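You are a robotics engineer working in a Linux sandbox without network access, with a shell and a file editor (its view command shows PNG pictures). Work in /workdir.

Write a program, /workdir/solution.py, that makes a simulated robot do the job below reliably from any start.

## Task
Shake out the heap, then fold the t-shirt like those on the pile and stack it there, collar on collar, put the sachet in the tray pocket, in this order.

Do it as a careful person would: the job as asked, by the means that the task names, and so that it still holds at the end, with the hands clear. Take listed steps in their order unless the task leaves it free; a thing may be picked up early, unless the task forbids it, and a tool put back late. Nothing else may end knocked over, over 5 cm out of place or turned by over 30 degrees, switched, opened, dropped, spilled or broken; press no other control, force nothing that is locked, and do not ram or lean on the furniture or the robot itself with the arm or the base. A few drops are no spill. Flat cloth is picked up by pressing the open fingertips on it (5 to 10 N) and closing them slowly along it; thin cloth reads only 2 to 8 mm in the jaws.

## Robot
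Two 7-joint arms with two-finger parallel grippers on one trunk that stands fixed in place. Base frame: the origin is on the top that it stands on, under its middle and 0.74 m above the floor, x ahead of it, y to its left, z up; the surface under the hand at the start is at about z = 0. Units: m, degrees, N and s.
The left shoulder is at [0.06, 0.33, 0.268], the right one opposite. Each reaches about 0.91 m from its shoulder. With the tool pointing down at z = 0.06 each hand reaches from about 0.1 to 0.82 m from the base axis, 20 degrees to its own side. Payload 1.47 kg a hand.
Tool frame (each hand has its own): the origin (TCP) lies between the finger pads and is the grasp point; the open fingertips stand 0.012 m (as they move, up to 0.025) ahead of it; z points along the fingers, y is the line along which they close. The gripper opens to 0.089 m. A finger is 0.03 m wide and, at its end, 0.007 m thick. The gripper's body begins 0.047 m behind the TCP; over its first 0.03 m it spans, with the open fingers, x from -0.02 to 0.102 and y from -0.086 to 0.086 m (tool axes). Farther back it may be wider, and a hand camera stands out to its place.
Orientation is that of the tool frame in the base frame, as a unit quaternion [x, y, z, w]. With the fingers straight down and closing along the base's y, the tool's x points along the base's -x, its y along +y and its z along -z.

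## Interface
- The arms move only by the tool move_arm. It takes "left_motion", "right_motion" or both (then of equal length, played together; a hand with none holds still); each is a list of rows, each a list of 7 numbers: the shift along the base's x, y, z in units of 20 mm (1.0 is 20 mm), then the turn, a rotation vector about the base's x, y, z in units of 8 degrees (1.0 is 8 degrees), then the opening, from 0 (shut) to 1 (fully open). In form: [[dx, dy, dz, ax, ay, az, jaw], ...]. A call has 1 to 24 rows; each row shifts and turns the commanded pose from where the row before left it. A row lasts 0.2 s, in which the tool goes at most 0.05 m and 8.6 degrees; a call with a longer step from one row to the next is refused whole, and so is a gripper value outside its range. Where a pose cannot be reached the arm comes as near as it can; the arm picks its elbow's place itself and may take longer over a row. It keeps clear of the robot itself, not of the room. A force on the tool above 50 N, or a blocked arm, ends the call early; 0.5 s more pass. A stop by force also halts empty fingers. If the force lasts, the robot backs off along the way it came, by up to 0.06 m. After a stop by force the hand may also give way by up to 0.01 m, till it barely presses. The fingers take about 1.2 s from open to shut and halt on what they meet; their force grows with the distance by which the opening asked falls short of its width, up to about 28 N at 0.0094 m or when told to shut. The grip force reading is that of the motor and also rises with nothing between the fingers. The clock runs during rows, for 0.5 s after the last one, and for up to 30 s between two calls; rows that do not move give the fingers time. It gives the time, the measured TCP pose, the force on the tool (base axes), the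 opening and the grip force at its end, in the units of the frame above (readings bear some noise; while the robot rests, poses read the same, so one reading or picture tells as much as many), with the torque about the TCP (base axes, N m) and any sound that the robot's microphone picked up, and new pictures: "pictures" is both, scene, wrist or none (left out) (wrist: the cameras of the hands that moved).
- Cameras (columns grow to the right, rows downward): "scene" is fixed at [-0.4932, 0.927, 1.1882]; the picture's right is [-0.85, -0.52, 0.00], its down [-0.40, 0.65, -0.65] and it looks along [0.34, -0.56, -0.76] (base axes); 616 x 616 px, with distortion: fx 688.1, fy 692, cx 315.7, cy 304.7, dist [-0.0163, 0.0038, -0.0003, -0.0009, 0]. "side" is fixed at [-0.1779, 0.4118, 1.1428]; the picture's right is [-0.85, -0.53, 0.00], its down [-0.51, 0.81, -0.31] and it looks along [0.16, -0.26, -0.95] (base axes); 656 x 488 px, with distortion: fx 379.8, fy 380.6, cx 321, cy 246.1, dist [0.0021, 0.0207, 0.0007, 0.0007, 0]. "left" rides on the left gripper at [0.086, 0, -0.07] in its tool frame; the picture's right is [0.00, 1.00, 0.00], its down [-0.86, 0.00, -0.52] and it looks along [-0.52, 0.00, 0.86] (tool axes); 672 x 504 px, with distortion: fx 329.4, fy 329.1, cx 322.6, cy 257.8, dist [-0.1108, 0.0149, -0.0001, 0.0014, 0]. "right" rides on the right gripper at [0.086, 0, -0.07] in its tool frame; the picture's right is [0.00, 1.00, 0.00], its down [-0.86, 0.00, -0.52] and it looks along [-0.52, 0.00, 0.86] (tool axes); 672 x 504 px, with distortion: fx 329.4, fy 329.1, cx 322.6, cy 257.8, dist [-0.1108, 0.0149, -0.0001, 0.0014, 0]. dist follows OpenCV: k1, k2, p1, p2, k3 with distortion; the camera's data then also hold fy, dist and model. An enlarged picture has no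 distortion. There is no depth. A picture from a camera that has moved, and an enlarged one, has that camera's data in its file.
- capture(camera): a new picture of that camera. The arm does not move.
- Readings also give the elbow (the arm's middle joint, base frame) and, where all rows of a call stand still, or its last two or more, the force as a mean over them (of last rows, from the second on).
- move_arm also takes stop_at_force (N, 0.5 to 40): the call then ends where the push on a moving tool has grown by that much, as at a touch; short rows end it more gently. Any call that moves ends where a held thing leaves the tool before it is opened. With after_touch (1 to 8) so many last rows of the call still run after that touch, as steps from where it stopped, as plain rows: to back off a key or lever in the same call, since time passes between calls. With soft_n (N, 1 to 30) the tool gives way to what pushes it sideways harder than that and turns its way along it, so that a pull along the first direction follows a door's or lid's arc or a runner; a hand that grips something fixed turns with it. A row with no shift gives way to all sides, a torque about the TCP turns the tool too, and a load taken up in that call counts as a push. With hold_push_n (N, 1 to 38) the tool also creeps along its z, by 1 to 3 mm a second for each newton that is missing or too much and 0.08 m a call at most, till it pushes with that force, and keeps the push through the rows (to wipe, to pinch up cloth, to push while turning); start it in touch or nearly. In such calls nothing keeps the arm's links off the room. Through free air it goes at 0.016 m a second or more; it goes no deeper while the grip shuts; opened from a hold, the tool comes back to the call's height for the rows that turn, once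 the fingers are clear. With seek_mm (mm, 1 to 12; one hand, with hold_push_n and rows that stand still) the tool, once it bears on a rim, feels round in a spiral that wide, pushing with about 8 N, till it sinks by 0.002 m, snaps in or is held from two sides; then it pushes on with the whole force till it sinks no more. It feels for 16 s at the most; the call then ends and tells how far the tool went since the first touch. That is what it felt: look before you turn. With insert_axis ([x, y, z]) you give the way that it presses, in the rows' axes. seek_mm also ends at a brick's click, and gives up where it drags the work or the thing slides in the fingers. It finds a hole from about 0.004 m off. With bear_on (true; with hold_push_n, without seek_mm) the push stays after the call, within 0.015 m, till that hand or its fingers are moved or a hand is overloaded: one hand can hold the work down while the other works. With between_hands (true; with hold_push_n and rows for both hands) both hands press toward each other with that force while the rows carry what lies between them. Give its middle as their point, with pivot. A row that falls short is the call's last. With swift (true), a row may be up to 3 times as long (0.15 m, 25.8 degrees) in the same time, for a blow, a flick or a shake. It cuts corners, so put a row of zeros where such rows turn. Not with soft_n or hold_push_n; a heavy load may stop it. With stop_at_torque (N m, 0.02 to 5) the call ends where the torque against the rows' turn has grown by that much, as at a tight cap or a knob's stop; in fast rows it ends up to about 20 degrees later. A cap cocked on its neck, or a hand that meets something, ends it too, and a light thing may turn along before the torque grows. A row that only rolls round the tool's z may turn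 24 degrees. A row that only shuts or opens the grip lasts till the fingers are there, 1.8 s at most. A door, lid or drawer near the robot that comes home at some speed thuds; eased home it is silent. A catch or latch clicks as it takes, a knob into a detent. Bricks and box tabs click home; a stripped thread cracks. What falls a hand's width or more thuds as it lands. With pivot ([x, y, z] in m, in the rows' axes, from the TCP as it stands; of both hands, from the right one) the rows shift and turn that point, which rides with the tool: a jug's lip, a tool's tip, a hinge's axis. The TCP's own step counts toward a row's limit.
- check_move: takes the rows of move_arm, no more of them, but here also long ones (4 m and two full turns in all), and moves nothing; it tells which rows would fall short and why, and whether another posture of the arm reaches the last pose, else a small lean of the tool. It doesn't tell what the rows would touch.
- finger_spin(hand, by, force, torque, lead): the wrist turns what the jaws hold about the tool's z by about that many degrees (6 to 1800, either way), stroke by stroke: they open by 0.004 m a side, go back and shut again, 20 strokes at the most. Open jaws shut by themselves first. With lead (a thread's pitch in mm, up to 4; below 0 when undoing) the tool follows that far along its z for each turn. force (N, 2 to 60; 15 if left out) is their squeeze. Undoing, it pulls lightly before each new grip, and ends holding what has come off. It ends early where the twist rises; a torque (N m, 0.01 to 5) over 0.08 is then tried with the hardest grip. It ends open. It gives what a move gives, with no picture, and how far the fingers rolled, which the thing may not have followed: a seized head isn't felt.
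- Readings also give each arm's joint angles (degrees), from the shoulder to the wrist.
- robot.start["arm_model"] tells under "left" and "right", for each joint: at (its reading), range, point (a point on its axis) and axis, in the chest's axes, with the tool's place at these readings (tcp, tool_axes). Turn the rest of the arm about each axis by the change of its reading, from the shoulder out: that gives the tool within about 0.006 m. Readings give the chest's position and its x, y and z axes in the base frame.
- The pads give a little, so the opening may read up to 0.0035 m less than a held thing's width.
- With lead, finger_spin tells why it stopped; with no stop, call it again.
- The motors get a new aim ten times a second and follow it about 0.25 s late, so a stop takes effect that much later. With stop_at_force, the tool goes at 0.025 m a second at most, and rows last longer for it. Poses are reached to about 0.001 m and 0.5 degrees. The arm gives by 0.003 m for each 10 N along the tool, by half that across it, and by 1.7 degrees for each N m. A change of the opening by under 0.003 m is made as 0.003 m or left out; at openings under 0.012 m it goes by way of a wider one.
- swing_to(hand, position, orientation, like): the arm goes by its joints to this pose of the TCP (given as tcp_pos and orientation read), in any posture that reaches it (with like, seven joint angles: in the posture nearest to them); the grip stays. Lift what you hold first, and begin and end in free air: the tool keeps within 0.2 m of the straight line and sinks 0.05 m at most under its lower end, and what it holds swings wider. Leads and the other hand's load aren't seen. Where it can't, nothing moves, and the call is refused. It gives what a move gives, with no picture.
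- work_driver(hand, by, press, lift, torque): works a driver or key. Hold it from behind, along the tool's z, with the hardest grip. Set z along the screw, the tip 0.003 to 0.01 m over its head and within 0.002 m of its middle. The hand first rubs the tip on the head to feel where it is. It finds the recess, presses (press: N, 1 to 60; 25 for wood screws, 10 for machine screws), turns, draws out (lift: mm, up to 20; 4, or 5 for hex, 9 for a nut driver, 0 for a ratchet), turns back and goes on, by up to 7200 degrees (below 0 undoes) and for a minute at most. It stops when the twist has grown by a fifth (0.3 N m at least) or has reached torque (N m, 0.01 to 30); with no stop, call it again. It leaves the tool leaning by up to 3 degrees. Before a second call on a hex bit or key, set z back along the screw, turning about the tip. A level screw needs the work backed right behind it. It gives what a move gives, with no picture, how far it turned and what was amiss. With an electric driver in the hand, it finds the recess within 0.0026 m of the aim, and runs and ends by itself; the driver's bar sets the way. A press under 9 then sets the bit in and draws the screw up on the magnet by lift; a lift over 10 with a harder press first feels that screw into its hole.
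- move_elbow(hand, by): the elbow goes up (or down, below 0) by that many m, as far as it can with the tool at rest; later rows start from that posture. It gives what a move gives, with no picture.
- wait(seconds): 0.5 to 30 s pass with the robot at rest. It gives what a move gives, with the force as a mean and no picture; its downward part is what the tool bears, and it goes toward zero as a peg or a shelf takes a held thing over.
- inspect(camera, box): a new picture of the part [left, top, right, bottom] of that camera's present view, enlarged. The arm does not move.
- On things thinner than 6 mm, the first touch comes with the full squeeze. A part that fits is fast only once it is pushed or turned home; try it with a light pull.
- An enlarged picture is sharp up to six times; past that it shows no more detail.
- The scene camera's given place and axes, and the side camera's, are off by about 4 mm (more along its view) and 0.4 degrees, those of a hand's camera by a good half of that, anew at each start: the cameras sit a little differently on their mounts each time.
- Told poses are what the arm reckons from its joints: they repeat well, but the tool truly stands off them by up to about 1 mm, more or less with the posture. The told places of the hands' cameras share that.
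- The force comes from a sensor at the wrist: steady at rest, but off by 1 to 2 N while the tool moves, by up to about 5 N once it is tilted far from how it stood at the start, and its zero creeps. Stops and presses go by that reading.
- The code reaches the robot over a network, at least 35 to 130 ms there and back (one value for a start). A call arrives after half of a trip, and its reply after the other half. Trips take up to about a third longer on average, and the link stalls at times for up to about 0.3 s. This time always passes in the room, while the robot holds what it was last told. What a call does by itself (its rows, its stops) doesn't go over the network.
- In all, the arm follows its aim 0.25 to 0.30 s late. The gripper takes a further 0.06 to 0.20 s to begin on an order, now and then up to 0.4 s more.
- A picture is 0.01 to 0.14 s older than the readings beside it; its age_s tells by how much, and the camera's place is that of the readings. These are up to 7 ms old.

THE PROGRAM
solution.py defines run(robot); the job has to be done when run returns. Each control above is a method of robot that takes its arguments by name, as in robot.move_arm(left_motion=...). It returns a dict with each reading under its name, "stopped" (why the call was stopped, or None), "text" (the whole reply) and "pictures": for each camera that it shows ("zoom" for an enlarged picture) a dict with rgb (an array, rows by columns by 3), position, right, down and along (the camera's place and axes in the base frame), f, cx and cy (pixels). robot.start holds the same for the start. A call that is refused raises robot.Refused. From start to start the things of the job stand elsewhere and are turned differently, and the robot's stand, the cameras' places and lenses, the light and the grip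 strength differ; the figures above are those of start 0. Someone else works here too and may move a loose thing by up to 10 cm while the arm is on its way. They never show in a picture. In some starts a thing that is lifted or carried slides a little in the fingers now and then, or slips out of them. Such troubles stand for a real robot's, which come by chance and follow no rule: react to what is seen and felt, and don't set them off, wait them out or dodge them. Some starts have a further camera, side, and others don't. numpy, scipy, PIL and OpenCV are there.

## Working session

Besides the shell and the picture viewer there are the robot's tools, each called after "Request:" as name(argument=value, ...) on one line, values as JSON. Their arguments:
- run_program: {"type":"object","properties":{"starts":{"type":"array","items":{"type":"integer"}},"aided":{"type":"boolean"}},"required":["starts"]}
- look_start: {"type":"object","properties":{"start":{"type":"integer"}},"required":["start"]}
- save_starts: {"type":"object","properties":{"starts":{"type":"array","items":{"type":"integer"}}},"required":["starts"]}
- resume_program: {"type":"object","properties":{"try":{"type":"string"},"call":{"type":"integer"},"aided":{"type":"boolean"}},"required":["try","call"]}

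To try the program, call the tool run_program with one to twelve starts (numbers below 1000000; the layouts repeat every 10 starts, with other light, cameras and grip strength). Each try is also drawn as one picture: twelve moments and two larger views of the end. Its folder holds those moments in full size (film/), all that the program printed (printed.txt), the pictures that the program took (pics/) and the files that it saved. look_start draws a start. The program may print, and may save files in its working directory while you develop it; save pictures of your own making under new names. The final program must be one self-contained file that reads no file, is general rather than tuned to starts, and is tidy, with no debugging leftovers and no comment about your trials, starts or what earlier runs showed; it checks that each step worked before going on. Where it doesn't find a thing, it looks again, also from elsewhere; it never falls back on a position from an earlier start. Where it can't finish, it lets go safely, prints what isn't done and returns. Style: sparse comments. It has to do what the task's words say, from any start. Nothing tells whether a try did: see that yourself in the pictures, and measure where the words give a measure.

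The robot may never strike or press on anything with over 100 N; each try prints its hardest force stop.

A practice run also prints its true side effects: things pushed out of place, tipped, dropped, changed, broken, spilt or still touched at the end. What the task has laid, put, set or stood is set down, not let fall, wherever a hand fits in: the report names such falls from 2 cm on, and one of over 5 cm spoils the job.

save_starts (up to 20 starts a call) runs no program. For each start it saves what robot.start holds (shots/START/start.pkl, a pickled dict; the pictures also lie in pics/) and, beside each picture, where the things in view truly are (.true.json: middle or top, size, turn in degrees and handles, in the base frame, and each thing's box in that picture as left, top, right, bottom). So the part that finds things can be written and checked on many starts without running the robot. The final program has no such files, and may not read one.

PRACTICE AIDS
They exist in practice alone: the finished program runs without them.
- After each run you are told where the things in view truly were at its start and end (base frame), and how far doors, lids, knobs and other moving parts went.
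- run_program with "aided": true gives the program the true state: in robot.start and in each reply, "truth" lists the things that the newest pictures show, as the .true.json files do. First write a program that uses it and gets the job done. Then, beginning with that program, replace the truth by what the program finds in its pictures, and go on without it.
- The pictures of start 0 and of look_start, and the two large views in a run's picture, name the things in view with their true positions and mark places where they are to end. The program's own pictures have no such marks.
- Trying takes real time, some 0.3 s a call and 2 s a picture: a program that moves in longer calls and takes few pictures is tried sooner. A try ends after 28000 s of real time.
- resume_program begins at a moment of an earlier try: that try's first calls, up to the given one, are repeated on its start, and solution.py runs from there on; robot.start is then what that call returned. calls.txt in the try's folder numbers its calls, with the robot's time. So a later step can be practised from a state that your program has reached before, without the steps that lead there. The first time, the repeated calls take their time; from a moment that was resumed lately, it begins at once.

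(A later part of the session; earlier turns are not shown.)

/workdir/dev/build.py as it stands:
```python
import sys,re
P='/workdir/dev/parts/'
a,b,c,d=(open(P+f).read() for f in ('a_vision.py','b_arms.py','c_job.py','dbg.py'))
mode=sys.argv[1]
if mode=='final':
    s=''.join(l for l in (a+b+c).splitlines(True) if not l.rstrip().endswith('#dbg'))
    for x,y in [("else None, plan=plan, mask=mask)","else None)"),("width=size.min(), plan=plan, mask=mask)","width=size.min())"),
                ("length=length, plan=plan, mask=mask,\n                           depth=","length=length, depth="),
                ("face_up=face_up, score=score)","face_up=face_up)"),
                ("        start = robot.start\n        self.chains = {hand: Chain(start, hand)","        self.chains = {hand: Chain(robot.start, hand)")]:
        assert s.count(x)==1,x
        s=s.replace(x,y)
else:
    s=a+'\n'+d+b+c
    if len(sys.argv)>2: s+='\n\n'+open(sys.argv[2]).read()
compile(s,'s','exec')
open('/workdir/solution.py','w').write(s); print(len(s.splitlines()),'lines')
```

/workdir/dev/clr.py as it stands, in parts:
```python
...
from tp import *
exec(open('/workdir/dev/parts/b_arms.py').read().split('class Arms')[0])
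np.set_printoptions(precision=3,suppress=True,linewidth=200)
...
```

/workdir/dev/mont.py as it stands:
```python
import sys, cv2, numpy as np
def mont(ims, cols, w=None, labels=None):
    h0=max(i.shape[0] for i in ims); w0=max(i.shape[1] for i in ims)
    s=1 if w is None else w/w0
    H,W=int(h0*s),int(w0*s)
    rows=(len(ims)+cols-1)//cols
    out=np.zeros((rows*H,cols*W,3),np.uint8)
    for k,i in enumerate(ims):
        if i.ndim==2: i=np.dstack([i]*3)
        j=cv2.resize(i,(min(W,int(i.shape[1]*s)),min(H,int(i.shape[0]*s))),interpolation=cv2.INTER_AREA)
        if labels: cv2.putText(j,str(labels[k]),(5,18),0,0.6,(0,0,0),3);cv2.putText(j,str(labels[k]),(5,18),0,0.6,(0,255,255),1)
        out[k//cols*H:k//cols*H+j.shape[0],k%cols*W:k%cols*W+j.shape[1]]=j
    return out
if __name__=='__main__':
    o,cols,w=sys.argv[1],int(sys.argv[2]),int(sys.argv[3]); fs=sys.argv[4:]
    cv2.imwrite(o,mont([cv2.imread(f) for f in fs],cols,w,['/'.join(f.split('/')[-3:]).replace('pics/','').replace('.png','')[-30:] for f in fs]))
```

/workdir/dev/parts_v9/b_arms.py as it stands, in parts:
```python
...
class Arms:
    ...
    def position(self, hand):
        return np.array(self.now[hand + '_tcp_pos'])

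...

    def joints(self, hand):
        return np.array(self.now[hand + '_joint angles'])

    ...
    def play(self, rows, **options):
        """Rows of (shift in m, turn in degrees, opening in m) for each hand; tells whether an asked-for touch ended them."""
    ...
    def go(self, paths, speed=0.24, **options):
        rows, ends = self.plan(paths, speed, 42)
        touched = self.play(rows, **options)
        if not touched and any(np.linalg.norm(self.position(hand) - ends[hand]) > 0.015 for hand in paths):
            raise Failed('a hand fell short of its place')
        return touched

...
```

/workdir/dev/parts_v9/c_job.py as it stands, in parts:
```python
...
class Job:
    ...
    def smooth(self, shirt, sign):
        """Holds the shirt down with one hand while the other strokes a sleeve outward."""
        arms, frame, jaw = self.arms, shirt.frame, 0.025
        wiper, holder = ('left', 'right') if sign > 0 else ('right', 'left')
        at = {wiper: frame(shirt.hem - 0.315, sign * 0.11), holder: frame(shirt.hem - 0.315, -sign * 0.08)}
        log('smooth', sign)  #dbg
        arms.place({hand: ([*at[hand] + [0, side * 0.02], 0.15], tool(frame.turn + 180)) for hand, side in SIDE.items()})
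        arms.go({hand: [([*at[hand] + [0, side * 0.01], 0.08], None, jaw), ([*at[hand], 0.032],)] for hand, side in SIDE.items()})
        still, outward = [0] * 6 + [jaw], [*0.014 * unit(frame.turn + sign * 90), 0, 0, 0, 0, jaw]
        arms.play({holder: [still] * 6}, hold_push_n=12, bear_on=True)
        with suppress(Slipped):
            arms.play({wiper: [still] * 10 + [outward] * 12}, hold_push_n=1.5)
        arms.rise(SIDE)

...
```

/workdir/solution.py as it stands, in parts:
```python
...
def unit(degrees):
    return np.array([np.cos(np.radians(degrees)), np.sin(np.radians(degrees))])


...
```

```bash
cd /workdir; python - <<'E'
def rep(f,a,b):
    s=open(f).read(); assert s.count(a)==1,a; open(f,'w').write(s.replace(a,b))
rep('dev/parts/c_job.py',"""        still, outward = [0] * 6 + [jaw], [*0.014 * unit(frame.turn + sign * 90), 0, 0, 0, 0, jaw]
        arms.play({holder: [still] * 6}, hold_push_n=12, bear_on=True)
        with suppress(Slipped):
            arms.play({wiper: [still] * 10 + [outward] * 12}, hold_push_n=1.5)
""","""        still, outward = [0] * 6 + [jaw], unit(frame.turn + sign * 90)
        arms.play({holder: [still] * 6}, hold_push_n=12, bear_on=True)
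        with suppress(Slipped):
            arms.play({wiper: [still] * 10 + [[*0.014 * outward, 0, 0, 0, 0, jaw]] * 12}, hold_push_n=1.5)
            # Cloth that is taut between the hands would rise with the fingers.
            if arms.force(wiper)[:2] @ outward < -4:
                arms.go({wiper: [(arms.position(wiper) + [*-0.03 * outward, 0.008],)]}, speed=0.08)
""")
rep('dev/parts/b_arms.py',"""    def joints(self, hand):
""","""    def force(self, hand):
        return np.array(self.now[hand + '_ft_force'])

    def joints(self, hand):
""")
E
cp -r dev/parts dev/parts_v10; python dev/build.py final; cp solution.py dev/final_051.py; diff dev/final_047.py solution.py
```

```text
1222 lines
441a442,444
>     def force(self, hand):
>         return np.array(self.now[hand + '_ft_force'])
> 
914c917
<         still, outward = [0] * 6 + [jaw], [*0.014 * unit(frame.turn + sign * 90), 0, 0, 0, 0, jaw]
---
>         still, outward = [0] * 6 + [jaw], unit(frame.turn + sign * 90)
917c920,923
<             arms.play({wiper: [still] * 10 + [outward] * 12}, hold_push_n=1.5)
---
>             arms.play({wiper: [still] * 10 + [[*0.014 * outward, 0, 0, 0, 0, jaw]] * 12}, hold_push_n=1.5)
>             # Cloth that is taut between the hands would rise with the fingers.
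>             if arms.force(wiper)[:2] @ outward < -4:
>                 arms.go({wiper: [(arms.position(wiper) + [*-0.03 * outward, 0.008],)]}, speed=0.08)
```

Request:
run_program(starts=[150,151,152,153,154,155,156,157,158,159,160,161])

```text
start 150: the program ran to its end; ended at 309 s after 163 calls; force stops 0; side effects: none; picture: runs/051_start150/film.png
truly, at the start (base frame, m): blue t-shirt middle [0.323, -0.261, 0.028], its own corners (two of the hem, then the upper outer ends) [[0.26, -0.244, 0.002], [0.29, -0.331, 0.002], [0.32, -0.357, 0.001], [0.278, -0.179, 0.001]], the middle of its top edge [0.423, -0.28, 0.002], 20% lying open; sachet middle [0.075, -0.155, 0.011], turned -110.0 degrees; tray pocket top [0.001, 0.541, 0.008], turned 92.0 degrees; crank wheel middle [0.434, 0.2, 0.775], turned -90.0 degrees; lid board middle [0.519, 0.135, 0.746], turned -90.0 degrees
truly, at the end (base frame, m): blue t-shirt middle [0.164, 0.55, 0.063], its own corners (two of the hem, then the upper outer ends) [[0.234, 0.583, 0.057], [0.225, 0.527, 0.062], [0.212, 0.595, 0.07], [0.214, 0.554, 0.055]], the middle of its top edge [0.286, 0.565, 0.051], 27% lying open; sachet middle [0.003, 0.592, 0.019], turned 2.0 degrees; tray pocket top [0.001, 0.541, 0.008], turned 92.0 degrees; folded t-shirt middle [0.168, 0.544, 0.039], turned -88.0 degrees; linen tray middle [0.126, 0.545, 0.013], turned -88.0 degrees; folded t-shirt middle [0.177, 0.547, 0.018], turned -89.0 degrees
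Done.

start 151: the program ran to its end; ended at 339 s after 170 calls; force stops 0; side effects: none; picture: runs/051_start151/film.png
truly, at the start (base frame, m): blue t-shirt middle [0.325, -0.181, 0.028], its own corners (two of the hem, then the upper outer ends) [[0.259, -0.176, 0.002], [0.305, -0.256, 0.002], [0.34, -0.276, 0.001], [0.265, -0.109, 0.001]], the middle of its top edge [0.426, -0.181, 0.002], 21% lying open; sachet middle [0.081, -0.141, 0.011], turned -115.0 degrees; tray pocket top [-0.014, 0.533, 0.008], turned 95.0 degrees
truly, at the end (base frame, m): blue t-shirt middle [0.142, 0.549, 0.063], its own corners (two of the hem, then the upper outer ends) [[0.212, 0.595, 0.058], [0.208, 0.523, 0.061], [0.184, 0.587, 0.073], [0.176, 0.598, 0.058]], the middle of its top edge [0.265, 0.562, 0.052], 28% lying open; sachet middle [-0.019, 0.582, 0.019], turned 6.0 degrees; tray pocket top [-0.014, 0.533, 0.008], turned 95.0 degrees; folded t-shirt middle [0.152, 0.546, 0.039], turned -84.0 degrees; linen tray middle [0.111, 0.545, 0.013], turned -85.0 degrees; folded t-shirt middle [0.161, 0.553, 0.018], turned -85.0 degrees
Done.

start 152: the program ran to its end; ended at 317 s after 154 calls; force stops 0; side effects: none; picture: runs/051_start152/film.png
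truly, at the start (base frame, m): blue t-shirt middle [0.322, -0.241, 0.028], its own corners (two of the hem, then the upper outer ends) [[0.263, -0.212, 0.002], [0.276, -0.303, 0.002], [0.301, -0.335, 0.001], [0.293, -0.152, 0.001]], the middle of its top edge [0.417, -0.279, 0.002], 20% lying open; sachet middle [0.063, -0.142, 0.011], turned -123.0 degrees; tray pocket top [0.008, 0.574, 0.008], turned 88.0 degrees
truly, at the end (base frame, m): blue t-shirt middle [0.163, 0.565, 0.062], its own corners (two of the hem, then the upper outer ends) [[0.25, 0.589, 0.057], [0.243, 0.53, 0.058], [0.203, 0.605, 0.065], [0.213, 0.586, 0.055]], the middle of its top edge [0.283, 0.557, 0.058], 27% lying open; sachet middle [0.009, 0.592, 0.019], turned -2.0 degrees; tray pocket top [0.008, 0.574, 0.008], turned 88.0 degrees; folded t-shirt middle [0.174, 0.565, 0.039], turned -92.0 degrees; linen tray middle [0.132, 0.569, 0.013], turned -92.0 degrees; folded t-shirt middle [0.181, 0.565, 0.018], turned -93.0 degrees
Done.

start 153: the program ran to its end; ended at 332 s after 170 calls; force stops 0; side effects: none; picture: runs/051_start153/film.png
truly, at the start (base frame, m): blue t-shirt middle [0.326, -0.269, 0.028], its own corners (two of the hem, then the upper outer ends) [[0.264, -0.249, 0.002], [0.289, -0.337, 0.002], [0.318, -0.366, 0.001], [0.286, -0.185, 0.001]], the middle of its top edge [0.425, -0.294, 0.002], 20% lying open; sachet middle [0.097, -0.112, 0.011], turned -103.0 degrees; tray pocket top [-0.013, 0.545, 0.008], turned 100.0 degrees; crank wheel middle [0.434, 0.2, 0.775], turned -90.0 degrees; lid board middle [0.519, 0.135, 0.746], turned -90.0 degrees
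truly, at the end (base frame, m): blue t-shirt middle [0.145, 0.572, 0.062], its own corners (two of the hem, then the upper outer ends) [[0.202, 0.614, 0.057], [0.214, 0.554, 0.057], [0.181, 0.625, 0.07], [0.154, 0.649, 0.06]], the middle of its top edge [0.271, 0.593, 0.047], 29% lying open; sachet middle [-0.022, 0.579, 0.019], turned 10.0 degrees; tray pocket top [-0.013, 0.545, 0.008], turned 100.0 degrees; folded t-shirt middle [0.152, 0.57, 0.039], turned -80.0 degrees; linen tray middle [0.111, 0.566, 0.013], turned -80.0 degrees; folded t-shirt middle [0.161, 0.579, 0.018], turned -81.0 degrees
Done.

start 154: the program ran to its end; ended at 312 s after 154 calls; force stops 0; side effects: none; picture: runs/051_start154/film.png
truly, at the start (base frame, m): blue t-shirt middle [0.336, -0.162, 0.028], its own corners (two of the hem, then the upper outer ends) [[0.272, -0.146, 0.002], [0.304, -0.233, 0.002], [0.335, -0.259, 0.001], [0.289, -0.081, 0.001]], the middle of its top edge [0.436, -0.179, 0.002], 20% lying open; sachet middle [0.11, -0.163, 0.011], turned -64.0 degrees; tray pocket top [-0.015, 0.571, 0.008], turned 93.0 degrees
truly, at the end (base frame, m): blue t-shirt middle [0.134, 0.578, 0.062], its own corners (two of the hem, then the upper outer ends) [[0.214, 0.621, 0.06], [0.204, 0.541, 0.064], [0.176, 0.609, 0.065], [0.175, 0.555, 0.064]], the middle of its top edge [0.258, 0.597, 0.051], 30% lying open; sachet middle [-0.017, 0.582, 0.019], turned -178.0 degrees; tray pocket top [-0.015, 0.571, 0.008], turned 93.0 degrees; folded t-shirt middle [0.152, 0.577, 0.039], turned -86.0 degrees; linen tray middle [0.11, 0.577, 0.013], turned -87.0 degrees; folded t-shirt middle [0.161, 0.581, 0.018], turned -88.0 degrees
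Done.

start 155: the program ran to its end; ended at 354 s after 183 calls; force stops 0; side effects: none; picture: runs/051_start155/film.png
truly, at the start (base frame, m): blue t-shirt middle [0.339, -0.179, 0.028], its own corners (two of the hem, then the upper outer ends) [[0.278, -0.157, 0.002], [0.3, -0.246, 0.002], [0.329, -0.275, 0.001], [0.301, -0.094, 0.001]], the middle of its top edge [0.437, -0.206, 0.002], 20% lying open; sachet middle [0.072, -0.156, 0.011], turned -75.0 degrees; tray pocket top [0.022, 0.523, 0.008], turned 106.0 degrees; crank wheel middle [0.434, 0.2, 0.775], turned -90.0 degrees; lid board middle [0.519, 0.135, 0.746], turned -90.0 degrees
truly, at the end (base frame, m): blue t-shirt middle [0.163, 0.563, 0.062], its own corners (two of the hem, then the upper outer ends) [[0.248, 0.617, 0.059], [0.247, 0.552, 0.061], [0.196, 0.616, 0.074], [0.113, 0.587, 0.06]], the middle of its top edge [0.277, 0.592, 0.052], 27% lying open; sachet middle [0.005, 0.569, 0.019], turned 17.0 degrees; tray pocket top [0.022, 0.523, 0.008], turned 106.0 degrees; folded t-shirt middle [0.183, 0.566, 0.039], turned -74.0 degrees; linen tray middle [0.143, 0.557, 0.013], turned -74.0 degrees; folded t-shirt middle [0.191, 0.573, 0.018], turned -75.0 degrees
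Taking the sachet again: stopped in row 11 (left hand): the held thing left the tool; the commanded pose is now the measured one
Done.

start 156: the program ran to its end; ended at 319 s after 164 calls; force stops 0; side effects: none; picture: runs/051_start156/film.png
truly, at the start (base frame, m): blue t-shirt middle [0.345, -0.198, 0.028], its own corners (two of the hem, then the upper outer ends) [[0.281, -0.183, 0.002], [0.314, -0.269, 0.002], [0.345, -0.295, 0.001], [0.297, -0.118, 0.001]], the middle of its top edge [0.446, -0.214, 0.002], 20% lying open; sachet middle [0.092, -0.159, 0.011], turned -86.0 degrees; tray pocket top [0.019, 0.575, 0.008], turned 88.0 degrees; crank wheel middle [0.434, 0.2, 0.775], turned -90.0 degrees; lid board middle [0.519, 0.135, 0.746], turned -90.0 degrees
truly, at the end (base frame, m): blue t-shirt middle [0.168, 0.566, 0.062], its own corners (two of the hem, then the upper outer ends) [[0.248, 0.587, 0.065], [0.246, 0.524, 0.057], [0.214, 0.607, 0.075], [0.139, 0.604, 0.055]], the middle of its top edge [0.294, 0.559, 0.051], 28% lying open; sachet middle [0.018, 0.597, 0.019], turned 178.0 degrees; tray pocket top [0.019, 0.575, 0.008], turned 88.0 degrees; folded t-shirt middle [0.185, 0.568, 0.039], turned -91.0 degrees; linen tray middle [0.144, 0.571, 0.013], turned -92.0 degrees; folded t-shirt middle [0.193, 0.568, 0.018], turned -92.0 degrees
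Done.

start 157: the program ran to its end; ended at 311 s after 154 calls; force stops 0; side effects: none; picture: runs/051_start157/film.png
truly, at the start (base frame, m): blue t-shirt middle [0.342, -0.175, 0.028], its own corners (two of the hem, then the upper outer ends) [[0.281, -0.15, 0.002], [0.3, -0.24, 0.002], [0.327, -0.27, 0.001], [0.307, -0.088, 0.001]], the middle of its top edge [0.438, -0.206, 0.002], 21% lying open; sachet middle [0.076, -0.141, 0.011], turned -95.0 degrees; tray pocket top [-0.006, 0.576, 0.008], turned 88.0 degrees
truly, at the end (base frame, m): blue t-shirt middle [0.155, 0.567, 0.062], its own corners (two of the hem, then the upper outer ends) [[0.238, 0.586, 0.056], [0.229, 0.529, 0.059], [0.19, 0.608, 0.068], [0.209, 0.579, 0.055]], the middle of its top edge [0.27, 0.549, 0.051], 27% lying open; sachet middle [-0.007, 0.587, 0.019], turned 178.0 degrees; tray pocket top [-0.006, 0.576, 0.008], turned 88.0 degrees; folded t-shirt middle [0.161, 0.569, 0.039], turned -91.0 degrees; linen tray middle [0.119, 0.573, 0.013], turned -92.0 degrees; folded t-shirt middle [0.168, 0.569, 0.018], turned -92.0 degrees
Done.

start 158: the program ran to its end; ended at 359 s after 180 calls; force stops 0; side effects: none; picture: runs/051_start158/film.png
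truly, at the start (base frame, m): blue t-shirt middle [0.353, -0.16, 0.028], its own corners (two of the hem, then the upper outer ends) [[0.288, -0.159, 0.002], [0.338, -0.236, 0.002], [0.374, -0.255, 0.001], [0.29, -0.092, 0.001]], the middle of its top edge [0.455, -0.155, 0.002], 20% lying open; sachet middle [0.163, -0.142, 0.011], turned -110.0 degrees; tray pocket top [0.025, 0.549, 0.008], turned 88.0 degrees
truly, at the end (base frame, m): blue t-shirt middle [0.186, 0.546, 0.062], its own corners (two of the hem, then the upper outer ends) [[0.255, 0.582, 0.059], [0.246, 0.509, 0.058], [0.217, 0.581, 0.072], [0.226, 0.599, 0.059]], the middle of its top edge [0.312, 0.54, 0.052], 28% lying open; sachet middle [0.027, 0.59, 0.019], turned 177.0 degrees; tray pocket top [0.025, 0.549, 0.008], turned 88.0 degrees; folded t-shirt middle [0.191, 0.541, 0.039], turned -91.0 degrees; linen tray middle [0.15, 0.545, 0.013], turned -92.0 degrees; folded t-shirt middle [0.198, 0.541, 0.018], turned -93.0 degrees
Taking the sachet again: stopped in row 19 (left hand): the held thing left the tool; the commanded pose is now the measured one
Done.

start 159: the program ran to its end; ended at 337 s after 170 calls; force stops 0; side effects: none; picture: runs/051_start159/film.png
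truly, at the start (base frame, m): blue t-shirt middle [0.36, -0.195, 0.028], its own corners (two of the hem, then the upper outer ends) [[0.295, -0.198, 0.002], [0.35, -0.272, 0.002], [0.388, -0.288, 0.001], [0.292, -0.131, 0.001]], the middle of its top edge [0.461, -0.182, 0.002], 20% lying open; sachet middle [0.069, -0.125, 0.011], turned -103.0 degrees; tray pocket top [-0.011, 0.545, 0.008], turned 99.0 degrees; crank wheel middle [0.434, 0.2, 0.775], turned -90.0 degrees; lid board middle [0.519, 0.135, 0.746], turned -90.0 degrees
truly, at the end (base frame, m): blue t-shirt middle [0.138, 0.572, 0.062], its own corners (two of the hem, then the upper outer ends) [[0.2, 0.625, 0.058], [0.215, 0.562, 0.061], [0.165, 0.632, 0.063], [0.174, 0.6, 0.054]], the middle of its top edge [0.259, 0.6, 0.051], 28% lying open; sachet middle [-0.019, 0.583, 0.019], turned 8.0 degrees; tray pocket top [-0.011, 0.545, 0.008], turned 99.0 degrees; folded t-shirt middle [0.154, 0.569, 0.039], turned -80.0 degrees; linen tray middle [0.113, 0.565, 0.013], turned -81.0 degrees; folded t-shirt middle [0.163, 0.577, 0.018], turned -82.0 degrees
Done.

start 160: the program ran to its end; ended at 343 s after 170 calls; force stops 0; side effects: none; picture: runs/051_start160/film.png
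truly, at the start (base frame, m): blue t-shirt middle [0.323, -0.261, 0.028], its own corners (two of the hem, then the upper outer ends) [[0.26, -0.244, 0.002], [0.29, -0.331, 0.002], [0.32, -0.357, 0.001], [0.278, -0.179, 0.001]], the middle of its top edge [0.423, -0.28, 0.002], 20% lying open; sachet middle [0.075, -0.155, 0.011], turned -110.0 degrees; tray pocket top [0.001, 0.541, 0.008], turned 92.0 degrees; lid board middle [0.519, 0.135, 0.746], turned -90.0 degrees
truly, at the end (base frame, m): blue t-shirt middle [0.154, 0.546, 0.062], its own corners (two of the hem, then the upper outer ends) [[0.235, 0.574, 0.053], [0.223, 0.511, 0.055], [0.186, 0.599, 0.064], [0.175, 0.578, 0.057]], the middle of its top edge [0.276, 0.55, 0.051], 27% lying open; sachet middle [-0.001, 0.59, 0.019], turned 1.0 degrees; tray pocket top [0.001, 0.541, 0.008], turned 92.0 degrees; folded t-shirt middle [0.168, 0.544, 0.039], turned -88.0 degrees; linen tray middle [0.126, 0.545, 0.013], turned -88.0 degrees; folded t-shirt middle [0.177, 0.547, 0.018], turned -89.0 degrees
Done.

start 161: the program ran to its end; ended at 321 s after 163 calls; force stops 0; side effects: none; picture: runs/051_start161/film.png
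truly, at the start (base frame, m): blue t-shirt middle [0.325, -0.181, 0.028], its own corners (two of the hem, then the upper outer ends) [[0.259, -0.176, 0.002], [0.305, -0.256, 0.002], [0.34, -0.276, 0.001], [0.265, -0.109, 0.001]], the middle of its top edge [0.426, -0.181, 0.002], 21% lying open; sachet middle [0.081, -0.141, 0.011], turned -115.0 degrees; tray pocket top [-0.014, 0.533, 0.008], turned 95.0 degrees
truly, at the end (base frame, m): blue t-shirt middle [0.136, 0.549, 0.062], its own corners (two of the hem, then the upper outer ends) [[0.213, 0.595, 0.058], [0.204, 0.514, 0.058], [0.169, 0.593, 0.068], [0.158, 0.58, 0.054]], the middle of its top edge [0.258, 0.57, 0.051], 29% lying open; sachet middle [-0.02, 0.581, 0.019], turned 5.0 degrees; tray pocket top [-0.014, 0.533, 0.008], turned 95.0 degrees; folded t-shirt middle [0.152, 0.546, 0.039], turned -84.0 degrees; linen tray middle [0.111, 0.545, 0.013], turned -85.0 degrees; folded t-shirt middle [0.161, 0.553, 0.018], turned -85.0 degrees
Done.
```

```bash
cd /workdir; python dev/chk.py 051; python dev/mont.py view/c.jpg 4 330 $(for d in runs/051_start*; do ls $d/film/*.png | tail -1; done); cmp solution.py dev/final_051.py && cmp solution.py runs/051_start161/solution.py && echo same
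```

```text
150 pile 0.223x0.177 z0.042 | top 0.226x0.179 z0.070 off [0.009 0.007] turn 2.7 out 0.005 fill 0.97 motif [-0.069  0.003] [-0.067  0.004]
151 pile 0.227x0.180 z0.042 | top 0.235x0.189 z0.068 off [0.005 0.003] turn -1.1 out 0.004 fill 0.93 motif [-0.072  0.003] [-0.066  0.001]
152 pile 0.223x0.178 z0.042 | top 0.220x0.177 z0.074 off [ 0.004 -0.   ] turn -1.6 out 0.003 fill 0.95 motif [-0.069  0.003] [-0.067  0.   ]
153 pile 0.227x0.180 z0.044 | top 0.239x0.187 z0.068 off [ 0.011 -0.   ] turn -2.0 out 0.004 fill 0.94 motif [-0.071  0.002] [-0.067 -0.005]
154 pile 0.228x0.180 z0.042 | top 0.234x0.197 z0.068 off [-0.     0.004] turn 1.3 out 0.005 fill 0.95 motif [-0.072  0.003] [-0.067  0.009]
155 pile 0.224x0.178 z0.044 | top 0.224x0.194 z0.068 off [-0.004  0.001] turn -1.1 out 0.004 fill 0.95 motif [-0.069  0.002] [-0.071 -0.   ]
156 pile 0.226x0.181 z0.044 | top 0.230x0.194 z0.070 off [ 0.    -0.005] turn -2.3 out 0.002 fill 0.95 motif [-0.07   0.003] [-0.069 -0.001]
157 pile 0.225x0.178 z0.044 | top 0.221x0.182 z0.072 off [ 0.005 -0.003] turn -3.0 out 0.003 fill 0.96 motif [-0.07   0.003] [-0.067  0.   ]
158 pile 0.225x0.180 z0.042 | top 0.235x0.189 z0.070 off [0.012 0.004] turn 2.7 out 0.006 fill 0.94 motif [-0.07   0.003] [-0.063  0.007]
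159 pile 0.226x0.179 z0.044 | top 0.230x0.183 z0.074 off [0.002 0.005] turn 2.4 out 0.004 fill 0.95 motif [-0.071  0.002] [-0.064 -0.002]
160 pile 0.224x0.179 z0.042 | top 0.226x0.176 z0.072 off [0.003 0.001] turn -1.4 out 0.005 fill 0.97 motif [-0.07   0.003] [-0.065  0.   ]
161 pile 0.230x0.183 z0.042 | top 0.236x0.192 z0.070 off [0.002 0.003] turn 0.1 out 0.004 fill 0.95 motif [-0.072  0.003] [-0.067  0.011]
same
```

View /workdir/view/a.jpg

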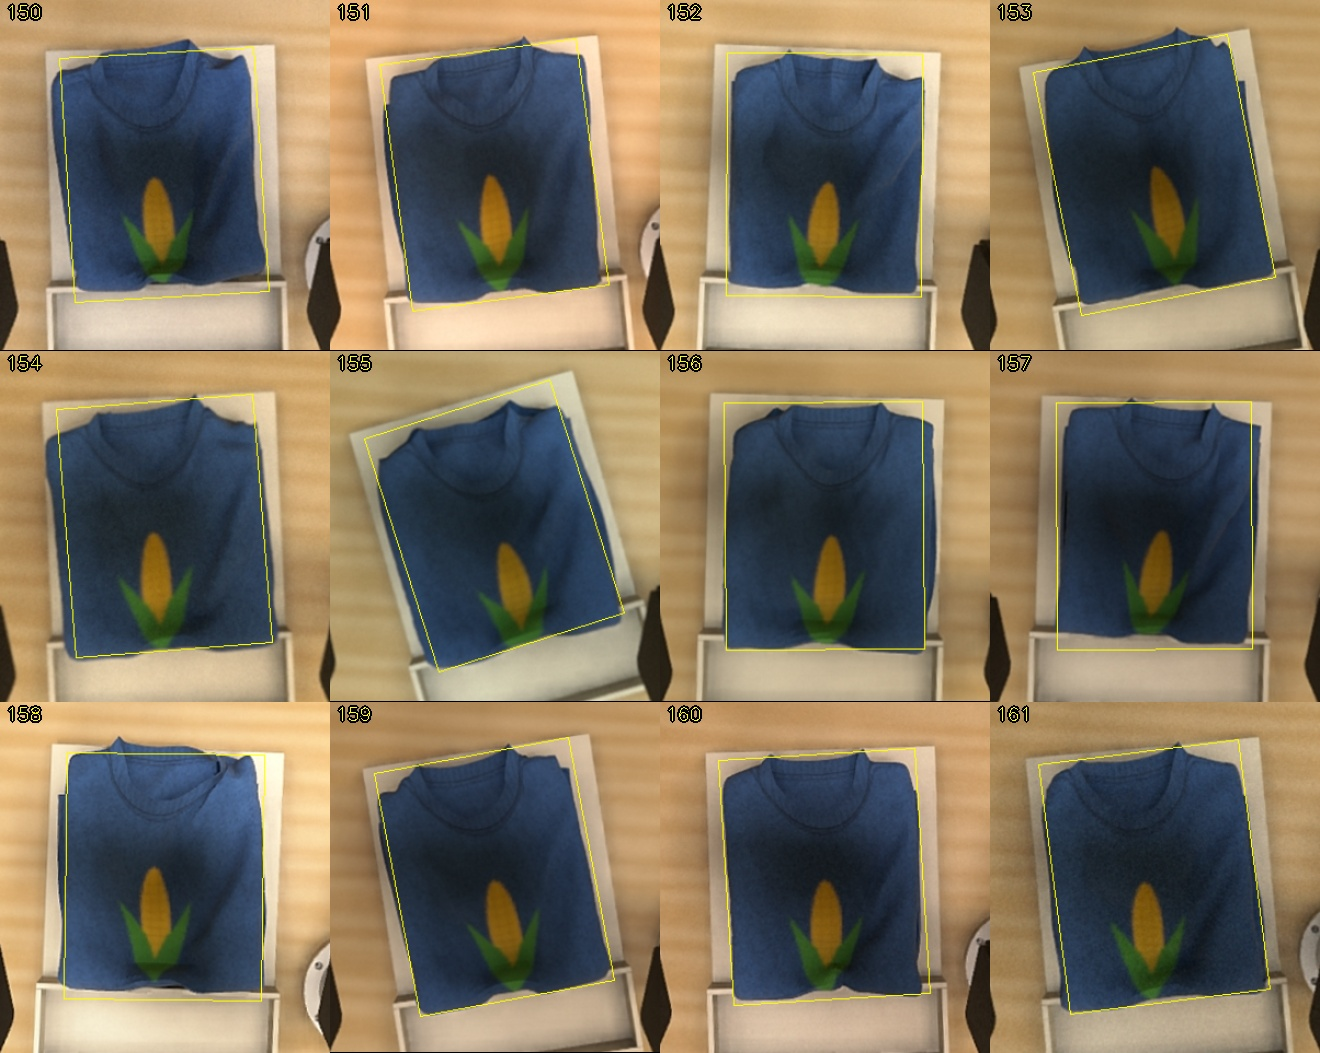

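View /workdir/view/c.jpg

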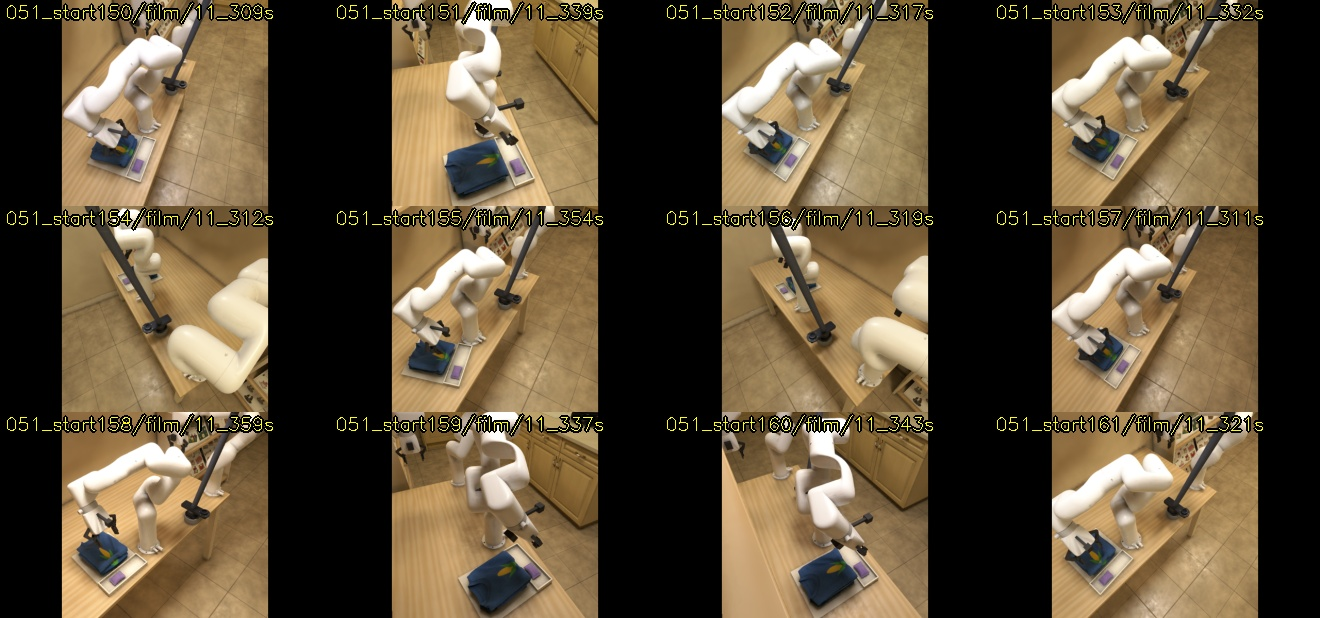

